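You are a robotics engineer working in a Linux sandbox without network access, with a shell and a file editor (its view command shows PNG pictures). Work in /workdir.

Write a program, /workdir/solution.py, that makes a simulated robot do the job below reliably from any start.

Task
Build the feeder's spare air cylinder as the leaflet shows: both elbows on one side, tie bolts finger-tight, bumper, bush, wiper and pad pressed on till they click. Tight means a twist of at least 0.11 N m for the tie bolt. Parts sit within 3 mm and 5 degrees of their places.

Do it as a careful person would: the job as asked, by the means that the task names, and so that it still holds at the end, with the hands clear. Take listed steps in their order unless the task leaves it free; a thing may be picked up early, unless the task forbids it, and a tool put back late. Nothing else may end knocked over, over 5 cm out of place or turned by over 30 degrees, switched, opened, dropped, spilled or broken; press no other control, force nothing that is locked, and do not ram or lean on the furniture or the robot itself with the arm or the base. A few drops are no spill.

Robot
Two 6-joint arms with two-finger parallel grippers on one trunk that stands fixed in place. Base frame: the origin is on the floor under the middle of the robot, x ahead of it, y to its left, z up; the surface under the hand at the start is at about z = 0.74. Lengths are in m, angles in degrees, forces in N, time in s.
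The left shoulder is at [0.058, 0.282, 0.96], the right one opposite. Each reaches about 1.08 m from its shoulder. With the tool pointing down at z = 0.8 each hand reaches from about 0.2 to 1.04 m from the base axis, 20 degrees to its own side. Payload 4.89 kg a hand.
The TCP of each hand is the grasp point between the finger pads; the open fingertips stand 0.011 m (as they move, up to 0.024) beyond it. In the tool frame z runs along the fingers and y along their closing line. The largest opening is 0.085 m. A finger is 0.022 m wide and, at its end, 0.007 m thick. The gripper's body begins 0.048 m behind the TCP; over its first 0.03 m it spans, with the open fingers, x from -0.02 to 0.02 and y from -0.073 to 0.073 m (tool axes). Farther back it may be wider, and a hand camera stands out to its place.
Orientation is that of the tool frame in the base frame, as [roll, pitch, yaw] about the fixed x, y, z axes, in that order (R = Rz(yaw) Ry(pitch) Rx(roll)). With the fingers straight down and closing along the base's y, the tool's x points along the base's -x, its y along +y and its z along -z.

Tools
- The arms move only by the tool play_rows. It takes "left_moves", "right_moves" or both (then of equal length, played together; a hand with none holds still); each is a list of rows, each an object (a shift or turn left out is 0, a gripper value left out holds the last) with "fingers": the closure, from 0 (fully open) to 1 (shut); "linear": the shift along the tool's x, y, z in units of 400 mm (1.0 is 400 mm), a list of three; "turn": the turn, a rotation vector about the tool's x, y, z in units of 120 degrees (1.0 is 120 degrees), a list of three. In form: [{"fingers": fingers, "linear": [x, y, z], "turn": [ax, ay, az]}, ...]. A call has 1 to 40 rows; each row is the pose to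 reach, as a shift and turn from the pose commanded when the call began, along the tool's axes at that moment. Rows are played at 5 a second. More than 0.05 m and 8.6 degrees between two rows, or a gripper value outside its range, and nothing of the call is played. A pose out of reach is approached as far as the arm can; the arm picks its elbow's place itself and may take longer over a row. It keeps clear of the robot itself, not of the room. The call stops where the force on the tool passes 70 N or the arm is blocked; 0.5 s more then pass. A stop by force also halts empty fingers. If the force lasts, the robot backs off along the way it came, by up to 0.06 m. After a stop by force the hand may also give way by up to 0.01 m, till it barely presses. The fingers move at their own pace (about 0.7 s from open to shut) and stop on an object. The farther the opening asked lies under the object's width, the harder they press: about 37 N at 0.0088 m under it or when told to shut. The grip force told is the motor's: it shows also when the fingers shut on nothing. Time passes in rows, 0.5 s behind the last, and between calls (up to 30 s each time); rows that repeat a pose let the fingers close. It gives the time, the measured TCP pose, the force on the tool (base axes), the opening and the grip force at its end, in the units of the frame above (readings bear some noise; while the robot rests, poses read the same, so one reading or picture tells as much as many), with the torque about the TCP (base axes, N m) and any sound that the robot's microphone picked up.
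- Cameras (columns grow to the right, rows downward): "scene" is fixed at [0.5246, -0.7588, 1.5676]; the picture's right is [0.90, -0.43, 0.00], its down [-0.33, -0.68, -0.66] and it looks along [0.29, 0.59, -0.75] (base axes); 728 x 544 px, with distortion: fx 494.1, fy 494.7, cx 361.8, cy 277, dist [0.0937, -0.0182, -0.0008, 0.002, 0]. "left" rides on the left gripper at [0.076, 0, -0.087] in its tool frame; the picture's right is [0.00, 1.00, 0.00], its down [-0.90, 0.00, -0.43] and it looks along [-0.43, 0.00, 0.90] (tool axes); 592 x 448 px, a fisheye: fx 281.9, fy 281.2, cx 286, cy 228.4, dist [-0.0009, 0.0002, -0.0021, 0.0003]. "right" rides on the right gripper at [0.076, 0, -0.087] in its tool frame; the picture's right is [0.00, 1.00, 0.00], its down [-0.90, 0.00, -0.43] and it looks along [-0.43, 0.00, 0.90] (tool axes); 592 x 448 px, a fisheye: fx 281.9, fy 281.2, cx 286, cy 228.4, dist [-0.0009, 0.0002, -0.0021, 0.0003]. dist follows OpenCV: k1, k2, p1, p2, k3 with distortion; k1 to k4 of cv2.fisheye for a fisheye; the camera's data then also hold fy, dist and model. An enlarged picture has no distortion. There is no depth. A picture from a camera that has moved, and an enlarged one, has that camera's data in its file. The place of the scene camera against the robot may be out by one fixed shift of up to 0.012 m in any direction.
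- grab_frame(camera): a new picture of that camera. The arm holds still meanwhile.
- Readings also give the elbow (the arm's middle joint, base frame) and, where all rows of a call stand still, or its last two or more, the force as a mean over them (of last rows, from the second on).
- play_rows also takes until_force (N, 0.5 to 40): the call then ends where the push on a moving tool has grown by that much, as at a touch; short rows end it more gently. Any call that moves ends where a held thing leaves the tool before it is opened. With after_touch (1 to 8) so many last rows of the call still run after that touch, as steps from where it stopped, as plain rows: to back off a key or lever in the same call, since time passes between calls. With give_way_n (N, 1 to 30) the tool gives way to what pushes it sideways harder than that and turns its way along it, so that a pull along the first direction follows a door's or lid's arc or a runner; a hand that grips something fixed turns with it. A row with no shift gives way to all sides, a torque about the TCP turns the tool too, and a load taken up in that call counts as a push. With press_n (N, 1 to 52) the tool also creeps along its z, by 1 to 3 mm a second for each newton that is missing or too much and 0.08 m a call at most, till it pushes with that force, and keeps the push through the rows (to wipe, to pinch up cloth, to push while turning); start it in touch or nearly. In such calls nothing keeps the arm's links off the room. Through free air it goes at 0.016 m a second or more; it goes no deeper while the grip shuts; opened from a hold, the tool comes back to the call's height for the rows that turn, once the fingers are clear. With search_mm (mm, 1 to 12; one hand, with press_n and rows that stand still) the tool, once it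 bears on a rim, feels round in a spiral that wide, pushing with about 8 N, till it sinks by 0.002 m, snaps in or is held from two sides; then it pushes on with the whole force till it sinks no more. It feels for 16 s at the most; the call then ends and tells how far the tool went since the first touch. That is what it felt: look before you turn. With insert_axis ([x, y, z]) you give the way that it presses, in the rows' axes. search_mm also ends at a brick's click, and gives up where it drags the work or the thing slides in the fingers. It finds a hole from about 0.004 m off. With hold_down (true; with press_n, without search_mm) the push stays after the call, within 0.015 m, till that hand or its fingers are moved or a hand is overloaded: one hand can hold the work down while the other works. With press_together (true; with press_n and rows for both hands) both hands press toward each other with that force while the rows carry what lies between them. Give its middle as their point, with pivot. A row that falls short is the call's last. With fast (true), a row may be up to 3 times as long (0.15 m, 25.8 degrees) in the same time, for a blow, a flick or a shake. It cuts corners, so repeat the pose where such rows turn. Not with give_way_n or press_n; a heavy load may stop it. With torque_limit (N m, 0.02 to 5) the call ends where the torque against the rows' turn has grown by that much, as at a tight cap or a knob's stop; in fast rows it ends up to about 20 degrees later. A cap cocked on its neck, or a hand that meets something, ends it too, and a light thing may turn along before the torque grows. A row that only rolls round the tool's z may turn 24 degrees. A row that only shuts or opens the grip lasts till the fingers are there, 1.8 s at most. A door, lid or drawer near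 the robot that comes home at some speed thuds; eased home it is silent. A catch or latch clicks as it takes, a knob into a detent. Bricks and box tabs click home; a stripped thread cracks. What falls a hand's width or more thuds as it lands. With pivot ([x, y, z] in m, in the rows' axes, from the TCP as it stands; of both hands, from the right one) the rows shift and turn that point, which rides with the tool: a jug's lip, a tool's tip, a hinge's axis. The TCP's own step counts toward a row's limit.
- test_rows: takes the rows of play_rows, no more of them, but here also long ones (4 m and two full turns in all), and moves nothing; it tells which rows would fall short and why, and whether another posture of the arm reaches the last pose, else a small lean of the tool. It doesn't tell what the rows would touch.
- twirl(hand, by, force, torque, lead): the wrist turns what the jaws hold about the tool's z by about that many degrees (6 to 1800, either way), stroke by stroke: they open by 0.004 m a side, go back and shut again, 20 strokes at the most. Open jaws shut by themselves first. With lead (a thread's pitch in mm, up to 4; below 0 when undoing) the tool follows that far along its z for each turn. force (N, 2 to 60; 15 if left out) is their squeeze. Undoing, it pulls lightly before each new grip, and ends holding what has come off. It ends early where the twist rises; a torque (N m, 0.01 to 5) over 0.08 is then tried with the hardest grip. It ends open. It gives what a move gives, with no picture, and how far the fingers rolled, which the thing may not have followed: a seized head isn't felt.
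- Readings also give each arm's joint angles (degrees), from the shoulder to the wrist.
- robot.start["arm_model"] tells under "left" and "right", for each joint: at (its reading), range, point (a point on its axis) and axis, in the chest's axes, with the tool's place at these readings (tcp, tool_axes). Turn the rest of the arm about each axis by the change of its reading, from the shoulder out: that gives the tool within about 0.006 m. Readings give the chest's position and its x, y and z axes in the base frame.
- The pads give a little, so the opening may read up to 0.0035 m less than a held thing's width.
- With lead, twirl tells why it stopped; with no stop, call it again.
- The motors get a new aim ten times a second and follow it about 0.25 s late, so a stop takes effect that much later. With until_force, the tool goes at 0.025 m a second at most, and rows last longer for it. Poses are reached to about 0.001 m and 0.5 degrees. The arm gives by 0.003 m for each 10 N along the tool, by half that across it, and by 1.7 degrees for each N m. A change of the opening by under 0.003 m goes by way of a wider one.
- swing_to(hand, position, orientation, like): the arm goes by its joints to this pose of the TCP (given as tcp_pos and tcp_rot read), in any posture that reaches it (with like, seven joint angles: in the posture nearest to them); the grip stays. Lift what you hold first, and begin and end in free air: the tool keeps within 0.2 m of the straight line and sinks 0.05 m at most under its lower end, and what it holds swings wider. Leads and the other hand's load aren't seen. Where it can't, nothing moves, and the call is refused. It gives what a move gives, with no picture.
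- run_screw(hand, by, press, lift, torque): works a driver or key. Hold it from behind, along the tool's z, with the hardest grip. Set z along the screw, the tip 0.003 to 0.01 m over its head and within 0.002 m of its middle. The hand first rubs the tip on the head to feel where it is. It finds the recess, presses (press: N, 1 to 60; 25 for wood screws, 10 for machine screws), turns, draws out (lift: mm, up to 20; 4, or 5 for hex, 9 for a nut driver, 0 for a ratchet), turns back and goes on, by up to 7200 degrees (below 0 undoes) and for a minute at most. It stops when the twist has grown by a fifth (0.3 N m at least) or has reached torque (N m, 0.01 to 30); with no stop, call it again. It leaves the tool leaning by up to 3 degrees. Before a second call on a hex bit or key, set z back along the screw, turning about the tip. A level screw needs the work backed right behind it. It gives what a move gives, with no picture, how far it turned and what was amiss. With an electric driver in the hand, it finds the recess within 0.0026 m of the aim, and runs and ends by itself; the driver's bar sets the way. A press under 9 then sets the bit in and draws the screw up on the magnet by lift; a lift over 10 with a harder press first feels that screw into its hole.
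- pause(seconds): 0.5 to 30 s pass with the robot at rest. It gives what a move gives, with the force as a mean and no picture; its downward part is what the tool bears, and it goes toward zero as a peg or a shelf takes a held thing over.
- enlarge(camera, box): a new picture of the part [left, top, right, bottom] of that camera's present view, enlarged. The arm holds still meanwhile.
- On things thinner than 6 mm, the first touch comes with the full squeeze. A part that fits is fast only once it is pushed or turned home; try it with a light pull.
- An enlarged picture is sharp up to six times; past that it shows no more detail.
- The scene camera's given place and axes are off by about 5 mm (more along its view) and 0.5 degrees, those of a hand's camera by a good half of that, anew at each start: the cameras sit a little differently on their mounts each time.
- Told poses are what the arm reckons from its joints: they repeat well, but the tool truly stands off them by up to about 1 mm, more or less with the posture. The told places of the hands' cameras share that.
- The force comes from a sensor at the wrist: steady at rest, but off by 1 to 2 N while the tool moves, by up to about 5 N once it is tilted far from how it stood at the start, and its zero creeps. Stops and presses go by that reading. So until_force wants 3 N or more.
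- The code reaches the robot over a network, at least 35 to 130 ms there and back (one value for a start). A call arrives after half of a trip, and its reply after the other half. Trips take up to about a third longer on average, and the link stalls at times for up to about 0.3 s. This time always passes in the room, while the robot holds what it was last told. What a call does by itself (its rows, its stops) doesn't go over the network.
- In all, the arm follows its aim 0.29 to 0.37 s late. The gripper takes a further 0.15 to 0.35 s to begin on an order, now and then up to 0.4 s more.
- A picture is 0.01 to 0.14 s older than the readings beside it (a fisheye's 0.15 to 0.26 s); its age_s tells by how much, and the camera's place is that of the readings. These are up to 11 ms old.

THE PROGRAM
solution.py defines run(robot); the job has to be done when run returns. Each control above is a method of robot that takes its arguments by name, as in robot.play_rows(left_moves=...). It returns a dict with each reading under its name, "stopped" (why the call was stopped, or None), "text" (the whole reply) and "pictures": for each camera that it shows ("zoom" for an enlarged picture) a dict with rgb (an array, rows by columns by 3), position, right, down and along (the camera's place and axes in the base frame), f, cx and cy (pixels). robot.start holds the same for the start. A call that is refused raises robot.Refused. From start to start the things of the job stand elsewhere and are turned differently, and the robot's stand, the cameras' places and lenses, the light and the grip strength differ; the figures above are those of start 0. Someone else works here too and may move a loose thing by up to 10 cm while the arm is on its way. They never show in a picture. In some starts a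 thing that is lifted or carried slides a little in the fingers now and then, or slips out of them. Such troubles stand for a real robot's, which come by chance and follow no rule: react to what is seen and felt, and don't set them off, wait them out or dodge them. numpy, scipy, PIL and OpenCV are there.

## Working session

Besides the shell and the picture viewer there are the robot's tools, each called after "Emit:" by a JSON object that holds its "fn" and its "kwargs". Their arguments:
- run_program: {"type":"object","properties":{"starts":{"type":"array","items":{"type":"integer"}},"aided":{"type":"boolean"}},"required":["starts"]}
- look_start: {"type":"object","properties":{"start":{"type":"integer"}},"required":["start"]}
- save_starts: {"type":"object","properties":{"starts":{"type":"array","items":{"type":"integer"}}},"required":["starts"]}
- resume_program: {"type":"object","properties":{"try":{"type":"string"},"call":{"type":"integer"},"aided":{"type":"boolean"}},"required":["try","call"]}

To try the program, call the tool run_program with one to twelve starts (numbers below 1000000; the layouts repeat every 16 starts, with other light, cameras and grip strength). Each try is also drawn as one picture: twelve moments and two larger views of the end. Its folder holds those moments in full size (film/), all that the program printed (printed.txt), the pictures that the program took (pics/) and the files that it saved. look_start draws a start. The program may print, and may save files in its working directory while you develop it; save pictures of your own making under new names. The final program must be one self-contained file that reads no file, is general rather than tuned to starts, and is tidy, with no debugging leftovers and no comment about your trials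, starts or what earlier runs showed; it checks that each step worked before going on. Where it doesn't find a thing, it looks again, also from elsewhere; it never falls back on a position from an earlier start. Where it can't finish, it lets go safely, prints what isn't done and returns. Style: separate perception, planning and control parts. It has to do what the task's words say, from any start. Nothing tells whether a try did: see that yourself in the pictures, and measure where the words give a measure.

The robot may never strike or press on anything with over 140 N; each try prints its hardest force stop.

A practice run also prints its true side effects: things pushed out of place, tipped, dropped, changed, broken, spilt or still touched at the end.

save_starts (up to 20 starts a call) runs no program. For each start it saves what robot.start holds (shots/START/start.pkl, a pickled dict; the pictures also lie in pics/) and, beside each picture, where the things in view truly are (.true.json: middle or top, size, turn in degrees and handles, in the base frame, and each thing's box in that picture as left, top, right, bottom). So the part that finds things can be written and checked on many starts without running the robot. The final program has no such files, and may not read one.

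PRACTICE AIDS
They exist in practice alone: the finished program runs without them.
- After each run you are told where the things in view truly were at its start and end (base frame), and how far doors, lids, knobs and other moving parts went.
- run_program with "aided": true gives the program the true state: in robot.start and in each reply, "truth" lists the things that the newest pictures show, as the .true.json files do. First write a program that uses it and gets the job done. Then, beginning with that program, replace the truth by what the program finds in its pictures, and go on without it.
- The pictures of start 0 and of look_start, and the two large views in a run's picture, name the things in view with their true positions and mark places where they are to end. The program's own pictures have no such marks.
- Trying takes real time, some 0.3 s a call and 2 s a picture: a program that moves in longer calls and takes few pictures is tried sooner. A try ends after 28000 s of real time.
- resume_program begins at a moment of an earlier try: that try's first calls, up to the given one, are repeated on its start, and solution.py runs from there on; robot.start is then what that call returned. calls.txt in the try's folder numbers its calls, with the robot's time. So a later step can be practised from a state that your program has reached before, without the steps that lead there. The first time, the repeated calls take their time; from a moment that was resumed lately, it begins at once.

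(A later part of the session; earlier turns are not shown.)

```bash
cd /workdir && cat dev/d1_top.py dev/spy.py dev/rec.py dev/lib.py dev/dbg.py dev/t7.py dev/nt.sh dev/tr.sh dev/show.py
```

```text
class TopView:
    """Wide pictures laid over one another on level planes; columns run along x and rows along y."""

    CELL = 2 * MM
    CORNER = np.array([0.27, -0.76])
    SIZE = (496, 784)

    def __init__(self, views, height):
        self.views, self.height = views, height
        self.masks = [self._open_part(view) for view in views]
        self.bare = np.max([likeness(self._lay(view.hues, pixels), "teal") * (weight > 0.1)
                            for view, pixels, weight in self._planes(0.0)], axis=0) > 0.5

    @staticmethod
    def _open_part(view):
        mask = view.within(np.dstack(np.meshgrid(*map(np.arange, view.size)))).astype(np.uint8)
        gripper, tool = view.gripper
        for box in gripper.boxes:
            corners = view.project(tool.to_world(box_surface(box, 0.01)))
            cv2.fillConvexPoly(mask, cv2.convexHull(corners.astype(np.int32)), 0)
        return cv2.erode(mask, np.ones((7, 7), np.uint8)).astype(np.float32)

    @staticmethod
    def _lay(image, pixels):
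        return cv2.remap(image, pixels, None, cv2.INTER_LINEAR)

    def place(self, column, row, rise=0.0):
        x, y = self.CORNER[0] + self.CELL * column, self.CORNER[1] + self.CELL * row
        return np.stack([x, y, 0 * x + self.height + rise], -1)

    def _planes(self, rise):
        """For each view: where the cells of a plane lie in it, and how well it sees them."""
        coarse = self.place(*np.meshgrid(*(np.arange(3.5, size, 8) for size in self.SIZE)), rise)
        for view, mask in zip(self.views, self.masks):
            pixels = cv2.resize(view.project(coarse).astype(np.float32), self.SIZE)
            steepness = cv2.resize(unit(view.frame.p - coarse)[..., 2].astype(np.float32) ** 5, self.SIZE)
            yield view, pixels, self._lay(mask, pixels) * steepness

    def layers(self, rise, colour):
        """The colour's likeness and the edge field on a plane, as means over the views."""
        total, weights = 0, 0.02
        for view, pixels, weight in self._planes(rise):
            layers = [self._lay(likeness(view.hues, colour), pixels), edge_field(self._lay(view.tones, pixels), 3)]
            total, weights = total + np.dstack(layers) * weight[..., None], weights + weight
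        return cv2.split(total / weights[..., None])

    def _stencils(self, face, heading):
        half = int(face.size * MM / self.CELL) + 6
        fine = np.arange(-3 * half - 1, 3 * half + 2) * self.CELL / MM / 3
        x, y = np.einsum("ji,jkl->ikl", about_z(heading)[:2, :2], np.meshgrid(fine, fine))
        cover = cv2.resize(face.covers(x, y).astype(np.float32), (2 * half + 1,) * 2, interpolation=cv2.INTER_AREA)
        beside = cv2.dilate(cover, np.ones((9, 9))) - cv2.dilate(cover, np.ones((3, 3)))
        gy, gx = np.gradient(cv2.GaussianBlur(cover, (0, 0), 0.6))
        slope = np.hypot(gx, gy) + 1e-6
        return (cover / cover.sum() - 0.5 * beside / beside.sum(),
                (gx * gx - gy * gy) / slope / slope.sum(), 2 * gx * gy / slope / slope.sum())

    def candidates(self, face, foot, area):
        """The likeliest frames, with their scores, of a thing with that face whose foot is that high."""
        layers = self.layers(foot + face.height * MM, face.colour)
        best, headings = np.zeros_like(layers[0]), np.zeros_like(layers[0])
        for heading in face.headings:
            colour, cosine, sine = (cv2.filter2D(layer, -1, stencil)
                                    for layer, stencil in zip(layers, self._stencils(face, heading)))
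            score = np.maximum(colour, 0) * (cosine + sine) * area
            headings[score > best] = heading
            best = np.maximum(best, score)
        rows, columns = np.nonzero((best == cv2.dilate(best, np.ones((21, 21)))) & (best > max(0.08, 0.4 * best.max())))
        peaks = sorted(zip(best[rows, columns], rows, columns), reverse=True)[:4]
        return [(score, upright(self.place(column, row, foot), headings[row, column])) for score, row, column in peaks]


def disc(diameter):
    cells = int(diameter / TopView.CELL) | 1
    return cv2.getStructuringElement(cv2.MORPH_ELLIPSE, (cells, cells))


class Survey:
    """Finds the things on the bench in a set of wide pictures, and enters them in its map."""

    def __init__(self, views, bench):
        self.views, self.bench = views, bench
        self.top = TopView(views, bench.height)
        self.cells = self.top.place(*np.meshgrid(*map(np.arange, TopView.SIZE)))

    def _views_of(self, frame):
        steepest = sorted(self.views, key=lambda view: -unit(view.frame.p - frame.p)[2])
        return steepest[:2] + [view for view in steepest[2:] if unit(view.frame.p - frame.p)[2] > 0.7]

    def _under(self, thing, frame, margin):
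        x, y, _ = np.moveaxis(frame.to_local(self.cells), -1, 0) / MM
        return cv2.dilate(replace(thing.face, inner=0).covers(x, y).astype(np.uint8), disc(2 * margin)) > 0

    def _turned_to_elbow(self, thing, frame):
        views, turns = self._views_of(frame), (0, 180) if thing is FIXTURE else (0, 90, 180, 270)
        return max((frame @ upright([0, 0, 0], turn) for turn in turns),
                   key=lambda turned: sum(view.elbow_contrast(thing, turned) for view in views))

    def _options(self, thing, foot, area):
        """Where the thing may stand, as (quality, thing, frame)."""
        for score, frame in self.top.candidates(thing.face, foot * MM, area):
            if thing in (FIXTURE, CAP):
                frame = self._turned_to_elbow(thing, frame)
            sighting = measure(self._views_of(frame), thing.shape, [frame], STANDING, 0)
            if sighting.support > 0.33 and score * sighting.support > 0.075:
                yield score * sighting.support, thing, sighting.frame

    def _taken(self, thing, frame):
        """Whether something else is known to stand there."""
        for other, place in self.bench.places.items():
            if abs(place.p[2] - frame.p[2]) < 4 * MM:
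                for face, offset in ((other.face, place.to_local(frame.p)), (thing.face, frame.to_local(place.p))):
                    if replace(face, inner=0).covers(*offset[:2] / MM):
                        return True
        return False

    def _enter(self, options):
        for _, thing, frame in sorted(options, key=lambda option: -option[0]):
            if thing not in self.bench.places and not self._taken(thing, frame):
                self.bench.places[thing] = frame

    def _enter_bolts(self):
        wanted = [bolt for bolt in BOLTS if bolt not in self.bench.places]
        holder, sightings = self.bench.places[HOLDER], []
        for along in HOLDER_HOLES:
            hole = upright(holder.to_world(np.array([along, 0, BOLTS[0].foot]) * MM))
            sighting = measure(self._views_of(hole), BOLT_SHAPE, [hole], LEANING, 0.006, [(HOLDER.shape, holder)])
            head = sighting.frame.to_world(BOLTS[0].face.points())
            shares = [share for share in (view.colour_share(head, "teal") for view in self._views_of(hole)) if share is not None]
            if sighting.support > 0.4 and shares and np.mean(shares) < 0.5 and sighting.frame.lean < 6:
                sightings.append(sighting)
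        sightings = sorted(sightings, key=lambda sighting: -sighting.support)[:len(wanted)]
        for bolt, sighting in zip(wanted, sorted(sightings, key=lambda sighting: -sighting.frame.p[1])):
            self.bench.places[bolt] = sighting.frame

    def _blocked(self):
        """The cells that are not bare bench, and those of them that belong to something bulky."""
        blocked = cv2.morphologyEx((~self.top.bare).astype(np.uint8), cv2.MORPH_OPEN, disc(0.008))
        blocked = cv2.morphologyEx(blocked, cv2.MORPH_CLOSE, disc(0.02))
        blocked[self._under(FIXTURE, self.bench.fixture, 0.01)] = 0
        return blocked, cv2.morphologyEx(blocked, cv2.MORPH_OPEN, disc(0.125))

    def _enter_surroundings(self, blocked, bulky):
        """The bench's edges, and points on the bulky things: the leaflet slopes back, the rest is upright."""
        columns, rows = (np.nonzero(self.top.bare.sum(axis) > 100)[0][[0, -1]] for axis in (0, 1))
        self.bench.edges = self.top.place(columns, rows)[:, :2].T
        clutter = cv2.dilate(bulky, disc(0.06)) & blocked
        for thing, frame in self.bench.places.items():
            clutter[self._under(thing, frame, 0.012) & (bulky == 0)] = 0
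        clutter = cv2.dilate(cv2.morphologyEx(clutter, cv2.MORPH_OPEN, disc(0.02)), disc(0.012))
        depth = cv2.distanceTransform(clutter, cv2.DIST_L2, 3) * TopView.CELL
        white = cv2.blur((self.top.layers(0.0, "grey")[0] - 0.4) * clutter, (45, 45)) > 0
        heights = np.where(white, np.minimum(0.008 + 2 * TopView.CELL * np.cumsum(clutter, axis=1), 0.275), 0.15)
        chosen = np.zeros_like(white)
        chosen[rows[0] + 12:rows[1] - 12:5, columns[0]:columns[1] - 12:5] = True
        chosen &= (clutter > 0) & (depth < 0.16) & (self.cells[..., 0] > self.bench.fixture.p[0])
        rim = chosen & (depth < 0.013)
        self.bench.clutter = np.vstack([self.cells[chosen] + heights[chosen, None] * UP] + [
            self.cells[rim & (heights > rise)] + rise * UP for rise in np.arange(0.005, 0.275, 0.015)])

    def enter_all(self):
        """Looks for every thing that has no place in the map yet."""
        if FIXTURE not in self.bench.places:
            self._enter(self._options(FIXTURE, 0, 1))
            if FIXTURE not in self.bench.places:
                return
        blocked, bulky = self._blocked()
        for things in (RACKS, LEAFLET_ORDER):
            wanted = [thing for thing in things if thing not in self.bench.places and thing not in BOLTS]
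            self._enter(option for thing in wanted for foot in {thing.foot, 0}
                        for option in self._options(thing, foot, 1 - bulky))
        if HOLDER in self.bench.places:
            self._enter_bolts()
        self._enter_surroundings(blocked, bulky)

    def refine(self):
        """Measures the loose things again, as after the cameras have been calibrated."""
        for thing in self.bench.loose():
            frame = self.bench.places[thing]
            spread = LEANING if thing in BOLTS else STANDING
            sighting = measure(self._views_of(frame), thing.shape, [frame], spread, 0.008, self.bench.bodies(thing))
            if sighting.support > 0.45:
                self.bench.places[thing] = sighting.frame


# ---- dev logging
def _spy():
    global run
    real_run = run
    R = []
    def note(*a): R[0].note(*a)
    def wrap(cls, name, after):
        f = getattr(cls, name)
        def g(s, *a, **k):
            pre = after(s, None, None, *a) if after.__name__.startswith('pre_') else None
            r = f(s, *a, **k)
            after(s, pre if pre is not None else True, r, *a)
            return r
        setattr(cls, name, g)
    def tr(name):
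        return [(t['centre'], t['foot_top_z'][0], t['tilt']) for t in R[0].last.get('truth') or [] if t['name'] in name and 'bolt' not in name]
    def snap(s, kind, arm, part=None):
        b = s.bench
        R[0].pics[-1].setdefault('ctx', dict(kind=kind, part=part and part.name, mounts={h: m.copy() for h, m in s.mounts.items()}, places={t.name: (f.p, f.R) for t, f in b.places.items()}, fitted=[p.name for p in b.fitted], hold=arm and arm.part and (arm.hold.p, arm.hold.R)))
    def standing(s, pre, r, arm, part): snap(s, 'standing', arm, part); note(' seen', part.name, arm.hand[0], tool_angles(arm.tool.R).round(), rel(r.frame, s.bench.places[part]), round(r.support, 2), *tr(part.name))
    def in_hand(s, pre, r, arm): snap(s, 'in_hand', arm, arm.part); note(' hand', tool_angles(arm.tool.R).round(), rel(r[0].frame, arm.held), round(r[0].support, 2))
    def at_seat(s, pre, r, arm, part): snap(s, 'at_seat', arm, part); note(' placed', rel(r.frame, s.bench.seat(part)), round(r.support, 2), 'clicks', arm.clicks, *tr(part.name))
    def hole(s, pre, r, arm, view): note(' hole', r * 1000)
    def calib(s, pre, r, hand, views): note('calib', hand, len(views), s.mounts[hand] * 1000, r.frame.p * 1000, round(r.frame.heading, 2), round(r.support, 2))
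    def missing(s, pre, r, view):
        snap(s, 'missing', None)
        if r: note(' GONE', [(t.name, [view.colour_share(s.bench.places[t].to_world(t.face.points()), c, s.bench.bodies(t)) for c in (t.face.colour, 'teal')]) for t in r])
    def peck(s, pre, r, seat, offset, a, b): note('  peck', offset[:2] * 1000, rel(s.held, seat), s.reading('force'), s.clicks)
    def pre_tighten(s, pre, r, bolt, seat, grasp, n):
        if pre is None: return R[0].n
        note(' tighten', bolt.name, grasp.hand[0], r, 'calls', R[0].n - pre)
    def pre_survey(s, pre, r):
        if pre is None: return dict(s.bench.places)
        b = s.bench
        note('survey', 'missing', [t.name for t in (FIXTURE, *RACKS, *LEAFLET_ORDER) if t not in b.places], 'changed', [(t.name, f.p.round(3).tolist()) for t, f in b.places.items() if pre and (t not in pre or np.linalg.norm(pre[t].p - f.p) > 0.006)])
        pickle.dump(dict(edges=b.edges, clutter=b.clutter, places={t.name: (f.p, f.R) for t, f in b.places.items()}), open('map.pkl' if s.surveys == 1 else f'map{s.surveys}.pkl', 'wb'))
    for cls, name, f in ((Eyes, 'standing', standing), (Eyes, 'in_hand', in_hand), (Eyes, 'at_seat', at_seat), (Eyes, 'bolt_hole', hole), (Eyes, 'calibrate', calib), (Eyes, 'missing', missing), (Hand, 'peck', peck), (Hand, 'tighten', pre_tighten), (Job, 'survey', pre_survey)): wrap(cls, name, f)
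    def run(robot):
        import builtins
        globals()['print'] = lambda *a: (builtins.print(f'[{R[0].n}]', *a), note('PRINT', *a))
        R.append(Rec(robot)); t0 = time.time()
        try: real_run(R[0])
        except Exception: print(traceback.format_exc())
        R[0].grab_frame(camera='scene'); R[0].save(); print('calls', R[0].n, 'real', round(time.time() - t0), 'cpu', round(time.process_time()))
_spy()


import pickle, base64, traceback, time
np.set_printoptions(precision=2, suppress=True, linewidth=200)
class Rec:
    """dev wrapper: logs calls and pictures"""
    def __init__(s, robot):
        s._r = robot; s.start = robot.start; s.Refused = robot.Refused; s.last = dict(robot.start); s.n = 0; s.pics = []; s.f = open('trace.txt', 'w'); s.truth = {}
    def __getattr__(s, name):
        def f(**k):
            s.n += 1
            r = getattr(s._r, name)(**k)
            s.last.update(r)
            h = k.get('hand') or ('left' if 'left_moves' in k else 'right' if 'right_moves' in k else None)
            opt = {a: b for a, b in k.items() if not a.endswith('_moves') and a != 'insert_axis'}
            extra = [x for x in r['text'].split('\n') if not x.startswith(('left_', 'right_', 'chest', 't:', 'left joints', 'right joints'))]
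            line = f"{s.n} {name} {opt}"
            if h:
                rows = k.get(h + '_moves', [])
                line += f" {h[0]} n={len(rows)} t={r['t']} {r[h+'_tcp_pos']} {r[h+'_tcp_rot']} F{r[h+'_force']} T{r[h+'_torque']} o={r[h+'_opening']} g={r[h+'_finger_force']}"
            s.f.write(line + ' ' + ' | '.join(extra) + '\n'); s.f.flush()
            for c, p in (r.get('pictures') or {}).items():
                q = dict(p); q['jpg'] = cv2.imencode('.png', np.ascontiguousarray(q.pop('rgb')))[1]
                s.pics.append(dict(q, n=s.n, cam=k.get('camera'), truth=r.get('truth'), readings={a: b for a, b in s.last.items() if a.startswith(('left_', 'right_'))}))
            return r
        return f
    def note(s, *a):
        t = ' '.join(str(x) for x in a); s.f.write(f'## [{s.n}] ' + t + '\n'); s.f.flush()
    def save(s):
        pickle.dump(s.pics, open('log.pkl', 'wb'))
def rel(a, b):
    d = b.inverse() @ a
    return f"d={d.p*1000} r={Rotation.from_matrix(d.R).as_rotvec(degrees=True)}"
import pickle,sys,glob,json,time
for f in 'a_model b_shape d_fit d1_top d2_eyes e_plan f_ctrl g_job rec dbg'.split(): exec(open(f'/workdir/dev/{f}.py').read())
def load(run):
    return {l['n']:l for l in pickle.load(open(glob.glob(f'/workdir/runs/{run}*/log.pkl')[0],'rb'))}
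def toolof(l,h): return Frame(np.array(l['readings'][h+'_tcp_pos']),Rotation.from_euler('xyz',l['readings'][h+'_tcp_rot'],degrees=True).as_matrix())
def viewof(l,mounts):
    p=dict(l,rgb=cv2.imdecode(l['jpg'],1)); h=l['cam']; tool=toolof(l,h)
    fr=Frame(tool.to_world(CAMERA_PLACE),told_frame(p).R).nudged(mounts[h])
    return View(p,h,fr,(Gripper(l['readings'][h+'_opening'],0.7*MM),tool)),tool
Z6={h:np.zeros(6) for h in HANDS}
def truths(L):
    T={}
    for l in L.values():
        for t in l.get('truth') or []: T[(t['name'],round(t['centre'][1],2) if t['name']=='tie bolt' else 0)]=t
    out={}; k=0
    for (n,_),t in T.items():
        c=np.array(t['centre']); c[2]=t['foot_top_z'][0]
        if n=='tie bolt': k+=1; n=f'tie bolt {k}'
        out[n]=(upright(c,t['yaw']+90)@upright([0.0145,0,0]) if n=='front cap' else upright(c,t['yaw']),t)
    return out
import pickle
np.set_printoptions(precision=3, suppress=True, linewidth=200)
def overlay(view, bodies, others=(), gamma=0.75):
    im=(255*(view.rgb[...,::-1]/255.)**gamma).astype(np.uint8).copy()
    for shape,frame in bodies:
        o=Outline(view,shape,frame,[b for b in list(bodies)+list(others) if b[1] is not frame])
        if len(o):
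            for q in o.pixels(frame): cv2.circle(im,tuple(np.round(q*16).astype(int)),12,(255,0,255),-1,cv2.LINE_AA,4)
    return im
def sheet(ims, name, cols=3, w=None):
    if w: ims=[cv2.resize(i,(w,w),interpolation=cv2.INTER_AREA) for i in ims]
    ims=list(ims)
    while len(ims)%cols: ims.append(ims[0]*0)
    cv2.imwrite(name,np.vstack([np.hstack(ims[i:i+cols]) for i in range(0,len(ims),cols)]))
def hough(views, frames, rmax, z0, z1, shape=None, res=0.1):
    """edge evidence for circles (r,z) about the frame's axis"""
    rs=np.arange(2,rmax,res); zs=np.arange(z0,z1,res); a=np.linspace(0,2*np.pi,48,endpoint=False)
    tot=np.zeros((len(zs),len(rs)))
    for v,f in zip(views,frames):
        gx,gy=(cv2.Sobel(v.tones,cv2.CV_32F,*d,scale=1/8) for d in ((1,0),(0,1)))
        pw=(gx*gx+gy*gy).sum(-1)
        g=np.dstack([(gx*gx-gy*gy).sum(-1),(2*gx*gy).sum(-1),pw])
        for i,z in enumerate(zs):
            P=np.stack([rs[:,None]*np.cos(a),rs[:,None]*np.sin(a),z+0*rs[:,None]*a],-1)*MM
            T=np.c_[-np.sin(a),np.cos(a),0*a]
            q=v.project(f.to_world(P)); t=unit(v.project(f.to_world(P+1e-4*T))-q)
            s=v.sample(g,q)
            c=(s[...,0]*(t[...,1]**2-t[...,0]**2)-s[...,1]*2*t[...,0]*t[...,1])/(s[...,2]+1e-6)
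            m=np.sqrt(s[...,2])
            tot[i]+=(np.maximum(c,0)**16*m/(m+8)*v.within(q)).mean(1)
    tot/=len(views)
    pk=(tot==ndimage.maximum_filter(tot,7))
    out=sorted([(round(float(tot[i,j]),2),round(float(rs[j]),2),round(float(zs[i]),2)) for i,j in zip(*np.nonzero(pk))],reverse=True)
    return out
exec(open('/workdir/dev/lib.py').read())
TH={t.name:t for t in (FIXTURE,*RACKS,*LEAFLET_ORDER)}
def ld(r):
    n=int(r.split('start')[-1]); st=pickle.load(open(f'/workdir/shots/{n%16}/start.pkl','rb'))
    M=pickle.load(open('/workdir/runs/'+r+'/map.pkl','rb')); b=Bench(.74); b.edges=M['edges']; b.clutter=M['clutter']; b.places={TH[k]:Frame(*f) for k,f in M['places'].items()}
    return b,Planner(st,b)
#!/bin/bash
# nt.sh run from to  : notes only
grep '^## ' /workdir/runs/$1*/trace.txt | awk -v a=$2 -v b=$3 '{n=substr($2,2,length($2)-2)+0} n>=a && n<=b' | sed -e 's/^## //; s/  */ /g; s/\[ /[/g; s/ \]/]/g; s/\([0-9]\.[0-9]\)[0-9]\([] ]\)\(.*\] [01]\.[0-9]\)/\1\2\3/g' | cut -c1-${4:-200}
#!/bin/bash
# tr.sh run from to
awk -v a=$2 -v b=$3 '/^[0-9]/{n=$1} n>=a && n<=b' /workdir/runs/$1*/trace.txt | grep -v '^[0-9]* pause\|^[0-9]* enlarge' | sed -e 's/play_rows //; s/{} //; s/the force on the tool changed by as much as was asked/FORCE/; s/; the commanded pose now lies on the row.s line, as far along as the tool got//; s/; the commanded pose is now the measured one/ (sync)/; s/ (left hand)//; s/ (right hand)//; s/until_force/uf/' | cut -c1-${4:-400}
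import sys,pickle,cv2,numpy as np
run=sys.argv[1]; w=int(sys.argv[2]); ns=[int(a) for a in sys.argv[3:]]
L=pickle.load(open(f'/workdir/runs/{run}/log.pkl','rb'))
ims=[]
for l in L:
    if l['n'] in ns or (len(ns)==2 and ns[1]<0 and ns[0]<=l['n']<=-ns[1]):
        i=cv2.imdecode(l['jpg'],1)[...,::-1]; i=(255*(i/255.)**0.8).astype(np.uint8)
        if l['cam']!='scene': i=i[::-1,::-1]
        i=cv2.resize(i,(w,w),interpolation=cv2.INTER_AREA); cv2.putText(i,str(l['n']),(3,16),0,0.55,(0,255,255),1); ims.append(i)
cols=min(len(ims),max(1,1800//w))
while len(ims)%cols: ims.append(ims[0]*0)
cv2.imwrite('/workdir/pics/m.png',np.vstack([np.hstack(ims[i:i+cols]) for i in range(0,len(ims),cols)]))
```

```bash
cd /workdir && dev/tr.sh 028_start29 690 722 260
```

```text
690 r n=1 t=1371.9 [0.6489, 0.0837, 0.9593] [-180.0, -0.1, -105.0] F[-2.9, 0.5, -0.3] T[0.01, -0.04, -0.02] o=0.0149 g=20.9 
691 {'torque_limit': 0.135} r n=9 t=1375.6 [0.6486, 0.084, 0.9592] [179.9, -0.2, -165.0] F[-2.3, 2.3, -0.2] T[0.0, -0.04, 0.08] o=0.0149 g=21.0 
692 r n=1 t=1377.1 [0.6489, 0.0837, 0.9592] [-179.7, 0.0, -165.0] F[-0.1, 0.2, -0.4] T[-0.05, -0.01, -0.01] o=0.0209 g=0.1 
693 r n=9 t=1379.6 [0.6487, 0.0837, 0.9593] [-179.7, 0.1, -105.3] F[-0.3, 0.2, -0.5] T[-0.04, -0.04, -0.02] o=0.0209 g=0.1 
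694 r n=1 t=1380.9 [0.6488, 0.0837, 0.9593] [-179.7, 0.1, -105.4] F[-0.6, 0.2, -0.8] T[-0.06, -0.08, 0.01] o=0.0149 g=21.3 
695 {'torque_limit': 0.135} r n=9 t=1384.4 [0.6489, 0.0842, 0.9592] [180.0, 0.0, -165.2] F[-0.8, 1.2, -0.5] T[-0.05, -0.06, 0.08] o=0.0149 g=21.0 
696 r n=1 t=1385.7 [0.6489, 0.0842, 0.9592] [-179.9, 0.1, -165.3] F[-0.5, 0.2, -0.3] T[-0.05, -0.08, 0.0] o=0.0209 g=0.1 
697 r n=9 t=1388.2 [0.6494, 0.0837, 0.9591] [180.0, 0.1, -105.0] F[-0.5, 0.2, -0.7] T[-0.01, -0.09, 0.0] o=0.0209 g=0.0 
698 r n=1 t=1389.5 [0.649, 0.0839, 0.9591] [179.9, 0.1, -105.0] F[-2.4, 0.7, -0.3] T[-0.04, 0.0, 0.0] o=0.0149 g=21.1 
699 {'torque_limit': 0.135} r n=9 t=1393.2 [0.6486, 0.0841, 0.9591] [179.9, 0.1, -165.1] F[-0.3, 0.0, -0.3] T[0.01, -0.03, 0.06] o=0.0149 g=20.7 
700 r n=1 t=1394.5 [0.6486, 0.0841, 0.959] [179.9, 0.1, -165.1] F[-0.8, 0.2, -0.7] T[-0.02, -0.1, -0.02] o=0.0209 g=0.0 
701 r n=9 t=1397.0 [0.6489, 0.0839, 0.959] [179.9, 0.2, -105.3] F[-0.7, 0.7, 0.0] T[-0.08, -0.09, 0.0] o=0.0209 g=0.0 
702 r n=1 t=1398.7 [0.6488, 0.0839, 0.9591] [-179.7, 0.0, -105.4] F[-0.4, 0.2, -0.5] T[-0.03, -0.08, -0.03] o=0.0149 g=21.0 
703 {'torque_limit': 0.135} r n=9 t=1402.0 [0.6488, 0.0842, 0.9592] [-179.9, -0.2, -164.8] F[-1.2, 0.7, 0.0] T[-0.03, -0.11, 0.09] o=0.0149 g=20.6 
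704 r n=1 t=1403.3 [0.6488, 0.0842, 0.9592] [-179.9, -0.2, -165.3] F[-0.9, 0.2, -0.5] T[-0.05, -0.12, -0.02] o=0.0209 g=0.2 
705 r n=9 t=1405.9 [0.6485, 0.083, 0.9597] [-179.9, -0.2, -105.1] F[-0.6, 0.2, 0.0] T[-0.03, -0.07, -0.01] o=0.0209 g=0.1 
706 r n=1 t=1407.2 [0.6485, 0.0831, 0.9597] [-179.9, -0.2, -105.1] F[-0.7, 0.7, -0.2] T[-0.08, -0.06, -0.01] o=0.0149 g=20.8 
707 {'torque_limit': 0.135} r n=9 t=1410.5 [0.6484, 0.0841, 0.9599] [179.9, 0.0, -164.8] F[-1.0, 0.8, -0.5] T[-0.09, -0.14, 0.09] o=0.0149 g=20.8 
708 r n=1 t=1411.8 [0.6486, 0.0839, 0.9599] [179.9, 0.0, -165.4] F[-0.6, 0.0, -0.2] T[0.0, -0.09, -0.02] o=0.0209 g=0.1 
709 r n=9 t=1414.3 [0.6487, 0.0839, 0.9601] [-179.9, 0.0, -105.1] F[-0.8, 0.6, -0.3] T[-0.08, -0.1, -0.01] o=0.0209 g=0.2 
710 r n=1 t=1415.6 [0.6487, 0.0838, 0.9599] [180.0, 0.0, -105.1] F[-1.3, 0.6, -0.4] T[-0.06, -0.11, -0.01] o=0.0149 g=20.8 
711 {'torque_limit': 0.135} r n=9 t=1418.9 [0.6487, 0.0841, 0.9598] [179.8, 0.1, -165.1] F[1.2, 2.9, -0.4] T[0.02, -0.11, 0.06] o=0.0149 g=20.8 
712 r n=1 t=1420.2 [0.6487, 0.0841, 0.9598] [179.8, 0.1, -165.2] F[-0.5, 0.1, -0.4] T[-0.01, -0.08, -0.01] o=0.0209 g=0.0 
713 r n=9 t=1422.7 [0.6488, 0.0835, 0.9588] [179.9, -0.2, -105.2] F[-0.4, 0.3, -0.2] T[-0.03, -0.05, 0.01] o=0.0209 g=0.0 
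714 r n=1 t=1424.0 [0.6487, 0.0835, 0.9587] [179.9, -0.2, -105.2] F[-0.3, 0.1, -0.2] T[-0.1, -0.07, -0.02] o=0.0149 g=20.8 
715 {'torque_limit': 0.135} r n=9 t=1427.3 [0.6485, 0.0844, 0.9587] [-179.9, -0.2, -165.0] F[-2.5, 2.2, -0.4] T[0.03, -0.04, 0.09] o=0.0149 g=21.0 
716 r n=1 t=1428.6 [0.6492, 0.0836, 0.9587] [-179.9, -0.2, -165.0] F[-0.6, 0.5, -0.3] T[-0.06, -0.1, -0.01] o=0.0209 g=0.0 
717 r n=9 t=1431.1 [0.6493, 0.0837, 0.9594] [-180.0, -0.1, -105.0] F[-0.7, 0.1, -0.8] T[-0.01, -0.12, -0.02] o=0.0209 g=0.0 
718 r n=1 t=1432.4 [0.6488, 0.0839, 0.9594] [179.9, -0.1, -105.0] F[-2.9, 0.7, -0.5] T[0.01, -0.05, 0.01] o=0.0149 g=21.1 
719 {'torque_limit': 0.135} r n=9 t=1436.2 [0.6487, 0.0843, 0.9595] [-180.0, -0.1, -165.1] F[-2.7, 1.8, -0.2] T[0.06, -0.05, 0.07] o=0.0149 g=20.8 
720 r n=1 t=1437.9 [0.6493, 0.0834, 0.9592] [-179.9, 0.0, -165.3] F[-0.3, 0.2, 0.0] T[-0.05, -0.04, -0.02] o=0.0209 g=0.1 
721 r n=5 t=1439.7 [0.6492, 0.0835, 0.9591] [-179.9, 0.0, -134.9] F[-0.8, 0.4, -0.4] T[-0.07, -0.12, -0.03] o=0.0209 g=0.0 
722 r n=2 t=1440.8 [0.6487, 0.0829, 0.9794] [-179.9, 0.0, -135.1] F[-0.4, 0.6, -0.7] T[-0.09, -0.07, 0.01] o=0.0209 g=0.1 
## [722]  tighten tie bolt 1 r False calls 158
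```

```bash
cd /workdir && dev/tr.sh 028_start29 1170 1200 260; echo; dev/nt.sh 028_start28 250 275
```

```text
1170 r n=1 t=2344.4 [0.5687, -0.1909, 1.0901] [179.9, 0.0, 179.7] F[-0.1, 0.1, 0.1] T[0.01, 0.0, 0.01] o=0.0427 g=0.1 
1171 r n=12 t=2347.7 [0.5883, -0.1912, 0.8202] [179.9, 0.0, -165.0] F[-0.5, -0.1, 0.6] T[0.0, -0.09, 0.0] o=0.0427 g=0.0 
## [1173]  seen flanged bush r [15. -0.  0.] d=[ 1.09 -0.07  1.63] r=[ 0.78 -0.41  0.02] 0.83 ([0.59, -0.191, 0.754], 0.74, 0)
1174 r n=1 t=2350.6 [0.5887, -0.1917, 0.8024] [179.4, 0.5, -164.9] F[-0.4, -0.1, 0.5] T[0.02, -0.06, 0.01] o=0.0427 g=0.0 
1175 {'uf': 4.5} r n=4 t=2352.1 [0.5889, -0.1915, 0.7864] [179.4, 0.5, -164.9] F[0.4, -0.1, 0.0] T[0.02, 0.04, 0.01] o=0.0427 g=0.1 
1176 r n=1 t=2353.6 [0.5888, -0.1915, 0.7866] [179.4, 0.5, -164.9] F[-0.1, -0.3, 0.9] T[0.03, 0.03, -0.01] o=0.0295 g=20.8 
1177 r n=4 t=2355.1 [0.5889, -0.1915, 0.8218] [179.4, 0.6, -164.9] F[-0.1, 0.2, -1.1] T[-0.03, -0.01, 0.0] o=0.0295 g=21.0 
1178 r n=16 t=2359.1 [0.6253, 0.0602, 1.0399] [179.9, -0.2, 179.8] F[0.0, 0.2, -0.4] T[-0.04, -0.01, 0.02] o=0.0295 g=20.8 
## [1180]  hand [-0. -0.  0.] d=[ 0.1  -0.45 -0.1 ] r=[-0.7  -0.23 -0.  ] 0.93
1181 r n=1 t=2362.9 [0.6245, 0.0592, 1.0262] [179.2, -0.2, 179.8] F[0.1, 0.3, -0.7] T[-0.05, 0.03, -0.01] o=0.0295 g=21.1 
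1182 {'uf': 7} r n=15 t=2365.9 [0.625, 0.06, 0.9772] [179.2, -0.2, 179.8] F[-0.9, 0.6, 0.5] T[-0.01, -0.07, 0.02] o=0.0295 g=20.6 stopped in row 12: FORCE
1183 {'press_n': 10} r n=6 t=2367.8 [0.6247, 0.0602, 0.9768] [179.1, -0.1, 179.8] F[-3.6, 0.7, 9.5] T[-0.02, 0.02, 0.0] o=0.0295 g=20.9 
## [1183]   peck [0. 0.] d=[ 0.06  0.59 20.61] r=[ 0.21  0.02 -0.21] [-3.6, 0.7, 9.5] 0
1184 r n=1 t=2368.8 [0.625, 0.0601, 0.9768] [179.1, -0.2, 179.8] F[-2.1, 0.6, 4.1] T[0.1, 0.04, 0.01] o=0.0295 g=20.8 
1185 r n=1 t=2369.7 [0.6256, 0.0593, 0.9769] [179.4, 0.1, -179.7] F[-0.8, 0.8, -1.9] T[0.02, 0.0, 0.0] o=0.0295 g=20.6 
1186 {'uf': 7} r n=5 t=2370.8 [0.6255, 0.0594, 0.9764] [179.4, 0.1, -179.7] F[-0.7, -0.1, -0.6] T[0.05, -0.05, 0.0] o=0.0295 g=20.3 stopped in row 3: FORCE
1187 {'press_n': 10} r n=6 t=2372.7 [0.6259, 0.0591, 0.9744] [179.5, 0.3, -179.7] F[-2.0, -0.8, 9.6] T[-0.06, -0.05, 0.0] o=0.0295 g=21.2 
1188 {'uf': 7} r n=5 t=2374.4 [0.6263, 0.0592, 0.9542] [179.3, 0.0, 179.8] F[0.3, -0.1, 13.9] T[0.09, -0.07, 0.0] o=0.0293 g=20.9 
## [1188]   peck [1.2 0. ] d=[ 1.98 -0.09 -1.99] r=[ 0.05 -0.13 -0.21] [0.3, -0.1, 13.9] 0
1189 {'press_n': 10} r n=6 t=2376.3 [0.6264, 0.0593, 0.9542] [179.3, -0.2, 179.9] F[-1.3, -1.3, 10.4] T[0.12, 0.1, 0.01] o=0.0293 g=20.7 
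1190 {'press_n': 14} r n=6 t=2378.2 [0.6264, 0.0593, 0.9542] [179.3, -0.2, 179.9] F[-2.2, -1.7, 14.4] T[0.11, 0.06, 0.02] o=0.0293 g=20.6 
1191 {'press_n': 19} r n=6 t=2380.2 [0.6264, 0.0593, 0.9541] [179.3, -0.1, 179.9] F[-3.1, -2.1, 19.7] T[0.07, 0.04, 0.04] o=0.0293 g=20.8 
1192 {'press_n': 25} r n=6 t=2382.1 [0.6263, 0.0593, 0.954] [179.0, 0.0, 179.9] F[-1.6, -0.8, 23.3] T[0.18, 0.1, 0.01] o=0.0293 g=20.6 
1193 {'press_n': 32} r n=6 t=2384.0 [0.6263, 0.0593, 0.954] [179.0, 0.1, 179.9] F[-3.0, -1.4, 31.5] T[0.1, 0.12, 0.02] o=0.0293 g=19.9 
1194 r n=6 t=2385.9 [0.6246, 0.0599, 1.0235] [179.6, -0.3, 179.8] F[0.0, 0.0, -0.5] T[0.0, 0.02, -0.01] o=0.0293 g=20.9 
## [1194] PRINT Trying again: the hand did not arrive (out of reach).
1195 r n=17 t=2390.1 [0.5883, -0.1919, 0.8224] [178.7, 0.2, -164.9] F[-0.1, -0.5, -0.6] T[0.06, -0.02, 0.0] o=0.0293 g=20.6 
1196 {'uf': 7} r n=14 t=2393.6 [0.5883, -0.1917, 0.7837] [178.7, 0.2, -164.9] F[-0.3, -0.1, -0.4] T[0.02, -0.05, -0.02] o=0.0293 g=20.9 
1197 r n=1 t=2394.9 [0.5883, -0.1917, 0.7838] [178.7, 0.2, -164.9] F[-0.2, -0.3, -0.3] T[0.05, -0.04, 0.0] o=0.0372 g=0.0 
1198 r n=2 t=2396.0 [0.5889, -0.1913, 0.8194] [178.7, 0.3, -164.9] F[-0.1, -0.3, -0.8] T[0.04, -0.01, -0.01] o=0.0372 g=0.2 
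1199 r n=12 t=2399.2 [0.5686, -0.1908, 1.0902] [-179.9, -0.1, -179.9] F[-0.1, -0.3, 0.2] T[0.04, -0.01, 0.02] o=0.0372 g=0.1 

[250] seen front cap r [94. 45. 0.] d=[0.6 -0.57 -0.] r=[0. 0. -0.] 0.71 ([0.748, -0.3, 0.761], 0.74, 0)
[257] hand [-0. 45. 0.] d=[-0.3 -0.28 -0.1] r=[0.02 -0.19 0.] 0.8
[260] peck [0. 0.] d=[-0.56 -0.03 0.43] r=[-0.19 -0.39 -0.2] [-0.2, 0.1, 6.4] 0
[264] placed d=[-0.1 0.05 -0.25] r=[-0.09 0.28 -0.02] 0.0 clicks 0 ([0.761, -0.039, 0.91], 0.889, 0)
[264] PRINT Trying again: the front cap is not on the assembly.
```

```bash
cd /workdir && dev/tr.sh 028_start29 1200 1400 200 | grep -v "n=1[0-9] \|grab_frame" | cut -c1-190 | head -80
```

```text
## [1201]  GONE [('red pusher pad', [0.0013506003888323903, 0.0])]
1203 l n=8 t=2406.2 [0.5212, 0.2895, 1.0897] [-179.9, -0.3, 179.9] F[-1.0, -2.5, 0.0] T[0.31, -0.13, 0.0] o=0.0209 g=0.1 
1204 l n=1 t=2407.9 [0.5213, 0.2895, 1.0888] [-179.9, -0.3, 179.9] F[-0.1, -2.5, -0.4] T[0.31, 0.0, -0.01] o=0.0852 g=0.1 
1214 r n=8 t=2424.2 [0.521, -0.3698, 1.0905] [-179.9, -0.1, -179.9] F[-0.2, -0.1, -0.2] T[0.02, -0.05, 0.02] o=0.0372 g=0.0 
1215 r n=1 t=2425.9 [0.5209, -0.3699, 1.0906] [-180.0, 0.0, -179.9] F[-0.2, -0.3, 0.0] T[0.04, -0.04, 0.0] o=0.0847 g=0.1 
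## [1223] survey missing [] changed [('red pusher pad', [0.795, -0.307, 0.74])]
1224 r n=1 t=2454.6 [0.5209, -0.0301, 1.0908] [-180.0, 0.3, -179.8] F[-0.2, -0.1, 0.0] T[0.03, -0.04, 0.0] o=0.0432 g=0.1 
## [1227]  seen flanged bush r [15. -0. -0.] d=[0.27 1.15 1.76] r=[ 0.73 -0.48 -0.03] 0.84 ([0.588, -0.191, 0.754], 0.74, 0)
1228 r n=1 t=2461.3 [0.5867, -0.1922, 0.8028] [179.2, 0.7, -165.1] F[-0.2, 0.1, -0.2] T[0.0, -0.03, 0.0] o=0.0432 g=0.0 
1229 {'uf': 4.5} r n=4 t=2462.8 [0.5871, -0.1923, 0.787] [179.2, 0.7, -165.1] F[-0.3, -0.3, 0.0] T[0.04, -0.04, -0.01] o=0.0427 g=0.0 
1230 r n=1 t=2464.7 [0.587, -0.1923, 0.7871] [179.2, 0.7, -165.1] F[-0.5, -0.3, 0.1] T[0.08, -0.07, 0.0] o=0.0295 g=20.7 
1231 r n=4 t=2466.2 [0.5872, -0.1915, 0.8215] [179.2, 0.7, -165.2] F[-0.2, 0.0, -1.2] T[0.0, -0.03, -0.03] o=0.0295 g=20.8 
## [1234]  hand [-0. -0.  0.] d=[ 0.03 -0.32  0.  ] r=[-0.47 -0.04  0.04] 0.93
1235 r n=1 t=2474.0 [0.6244, 0.06, 1.0261] [179.5, 0.2, 179.8] F[-0.1, -0.3, -0.5] T[0.05, -0.02, 0.0] o=0.0295 g=21.3 
1237 {'press_n': 10} r n=6 t=2479.0 [0.6229, 0.0608, 0.958] [179.3, 0.2, 179.9] F[-4.7, 1.2, 9.4] T[0.05, 0.0, 0.03] o=0.0295 g=21.6 heard: snap
1238 {'uf': 7} r n=2 t=2480.1 [0.6241, 0.0607, 0.9542] [179.4, 0.3, 179.8] F[-3.9, 0.2, 13.5] T[-0.06, 0.03, 0.02] o=0.0295 g=20.9 
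## [1238]   peck [0. 0.] d=[-0.43  0.78 -2.26] r=[-0.03 -0.19 -0.01] [-3.9, 0.2, 13.5] 1
1239 r n=1 t=2482.0 [0.6241, 0.0607, 0.9542] [179.5, 0.2, 179.8] F[-0.3, -0.3, -0.2] T[0.07, -0.05, 0.01] o=0.0367 g=0.0 
1240 r n=2 t=2483.2 [0.6244, 0.0594, 0.9774] [179.5, 0.2, 179.8] F[-0.2, 0.0, -0.5] T[0.01, -0.05, -0.01] o=0.0367 g=0.0 
## [1242]  placed d=[-0.4   0.52  0.56] r=[-1.15 -0.85 -0.  ] 0.85 clicks 1 ([0.624, 0.061, 0.926], 0.911, 0)
1243 r n=22 t=2489.8 [0.3609, -0.4803, 1.1011] [-180.0, -0.1, 180.0] F[-0.2, -0.2, -0.2] T[0.05, -0.04, 0.0] o=0.0367 g=0.0 
1247 l n=1 t=2495.8 [0.5974, 0.2576, 1.0901] [179.9, 0.0, -179.8] F[0.4, -2.6, -1.8] T[0.33, 0.06, -0.01] o=0.0437 g=0.0 
## [1250]  seen blue wiper l [ 0. -0.  0.] d=[1.67 1.51 0.  ] r=[ 0.   -0.   -0.05] 0.97 ([0.619, 0.259, 0.762], 0.758, 0)
1251 l n=2 t=2501.1 [0.619, 0.2599, 0.7968] [179.9, -0.1, -179.8] F[-0.6, -2.0, -1.0] T[0.24, -0.09, 0.0] o=0.0437 g=0.0 
1252 {'uf': 4.5} l n=4 t=2502.6 [0.6197, 0.2591, 0.784] [179.9, 0.0, -179.8] F[-0.7, -2.5, -0.1] T[0.33, -0.11, -0.01] o=0.0437 g=0.0 
1253 l n=1 t=2504.1 [0.6197, 0.2592, 0.7841] [179.9, 0.0, -179.8] F[-0.7, -2.7, -0.3] T[0.38, -0.11, -0.01] o=0.0281 g=20.7 
1254 l n=4 t=2505.6 [0.6194, 0.2591, 0.8187] [179.9, 0.0, -179.8] F[0.5, -2.0, -1.0] T[0.24, 0.06, -0.02] o=0.0281 g=20.9 
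## [1257]  hand [ 0. -0.  0.] d=[ 0.63  0.03 -0.1 ] r=[ 0.04 -0.76  0.  ] 0.98
1258 l n=1 t=2511.3 [0.6246, 0.0596, 1.0074] [179.9, -0.7, -179.9] F[0.3, -2.2, -0.4] T[0.26, 0.05, 0.0] o=0.0281 g=21.2 
## [1259]   peck [0. 0.] d=[ 0.39  0.56 -0.41] r=[ 0.04 -0.16 -0.07] [-0.6, -1.1, 0.2] 1
1260 l n=1 t=2515.6 [0.6245, 0.0596, 0.9661] [179.9, -0.6, -179.9] F[-0.1, -2.3, -1.0] T[0.27, -0.01, -0.02] o=0.0377 g=0.0 
1261 l n=2 t=2516.7 [0.6244, 0.0599, 0.9934] [179.9, -0.6, -179.9] F[0.3, -2.3, -0.4] T[0.26, 0.05, -0.04] o=0.0377 g=0.1 
## [1263]  placed d=[-0.44  0.5   0.64] r=[-0.22 -0.21  0.  ] 0.98 clicks 1 ([0.624, 0.061, 0.944], 0.94, 0)
1268 r n=1 t=2529.2 [0.7754, -0.307, 1.0906] [-180.0, -0.1, 180.0] F[0.0, 0.1, 0.1] T[-0.02, -0.02, 0.01] o=0.054 g=0.0 
## [1271]  seen red pusher pad r [-45.  15.   0.] d=[1.54 1.14 0.  ] r=[-0.   -0.   -0.06] 0.96 ([0.796, -0.306, 0.751], 0.74, 0)
1272 r n=2 t=2535.7 [0.7958, -0.3051, 0.7953] [179.9, 14.9, 134.8] F[-0.1, -0.2, 0.2] T[0.02, -0.05, -0.01] o=0.054 g=0.0 
1273 {'uf': 4.5} r n=6 t=2537.6 [0.7961, -0.3054, 0.7738] [179.9, 14.9, 134.8] F[-0.2, -0.2, 0.3] T[0.03, -0.07, 0.03] o=0.054 g=0.0 
1274 r n=1 t=2539.5 [0.7961, -0.3054, 0.774] [179.9, 15.0, 134.8] F[-0.2, -0.5, 0.6] T[0.06, -0.07, 0.04] o=0.0401 g=20.5 
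1275 r n=4 t=2541.0 [0.7961, -0.3053, 0.8086] [179.9, 14.9, 134.8] F[-0.2, 0.0, -0.5] T[-0.02, -0.08, -0.02] o=0.0401 g=20.6 
1276 r n=20 t=2545.9 [0.6251, 0.0601, 1.0285] [179.8, 14.7, -150.2] F[-0.5, 0.3, 0.4] T[-0.07, -0.05, -0.01] o=0.0396 g=20.2 
## [1278]  hand [30. 15.  0.] d=[ 0.07 -0.33 -5.58] r=[-0.65 -0.98  0.  ] 0.78
1279 r n=1 t=2549.2 [0.6252, 0.0601, 1.0206] [-179.8, 13.8, -150.1] F[-1.0, 0.1, 0.5] T[-0.04, -0.16, 0.0] o=0.0396 g=20.4 
1280 {'uf': 7} r n=4 t=2551.0 [0.6248, 0.0611, 1.0067] [-179.9, 14.1, -150.2] F[-1.1, -0.2, 0.7] T[0.03, -0.11, 0.01] o=0.0396 g=20.5 heard: snap | stopped in row 4: FORCE
## [1280]   peck [0. 0.] d=[0.78 0.23 0.01] r=[-0.15 -0.21 -0.04] [-1.1, -0.2, 0.7] 1
1281 r n=1 t=2552.3 [0.6251, 0.0607, 1.0066] [-179.8, 13.6, -150.1] F[-0.8, -0.4, 0.5] T[0.04, -0.1, 0.01] o=0.0487 g=0.1 
1282 r n=2 t=2553.4 [0.6255, 0.0608, 1.0413] [-179.8, 13.6, -150.1] F[-0.7, -0.1, 0.0] T[0.01, -0.12, -0.02] o=0.0487 g=0.2 
## [1284]  placed d=[-0.35  0.44  0.07] r=[ 0.01 -0.26  0.01] 0.99 clicks 1 ([0.625, 0.06, 0.978], 0.967, 0)
1285 r n=20 t=2559.7 [0.3598, -0.4801, 1.1008] [-179.8, 0.0, -179.7] F[0.0, 0.3, 0.2] T[-0.04, -0.01, 0.0] o=0.0487 g=0.1 
## [1285] PRINT Not done: tie bolt 1 is not tight; tie bolt 2 is not tight; tie bolt 3 is not tight; tie bolt 4 is not tight.
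## [1286] PRINT calls 1286 real 2453 cpu 240
```

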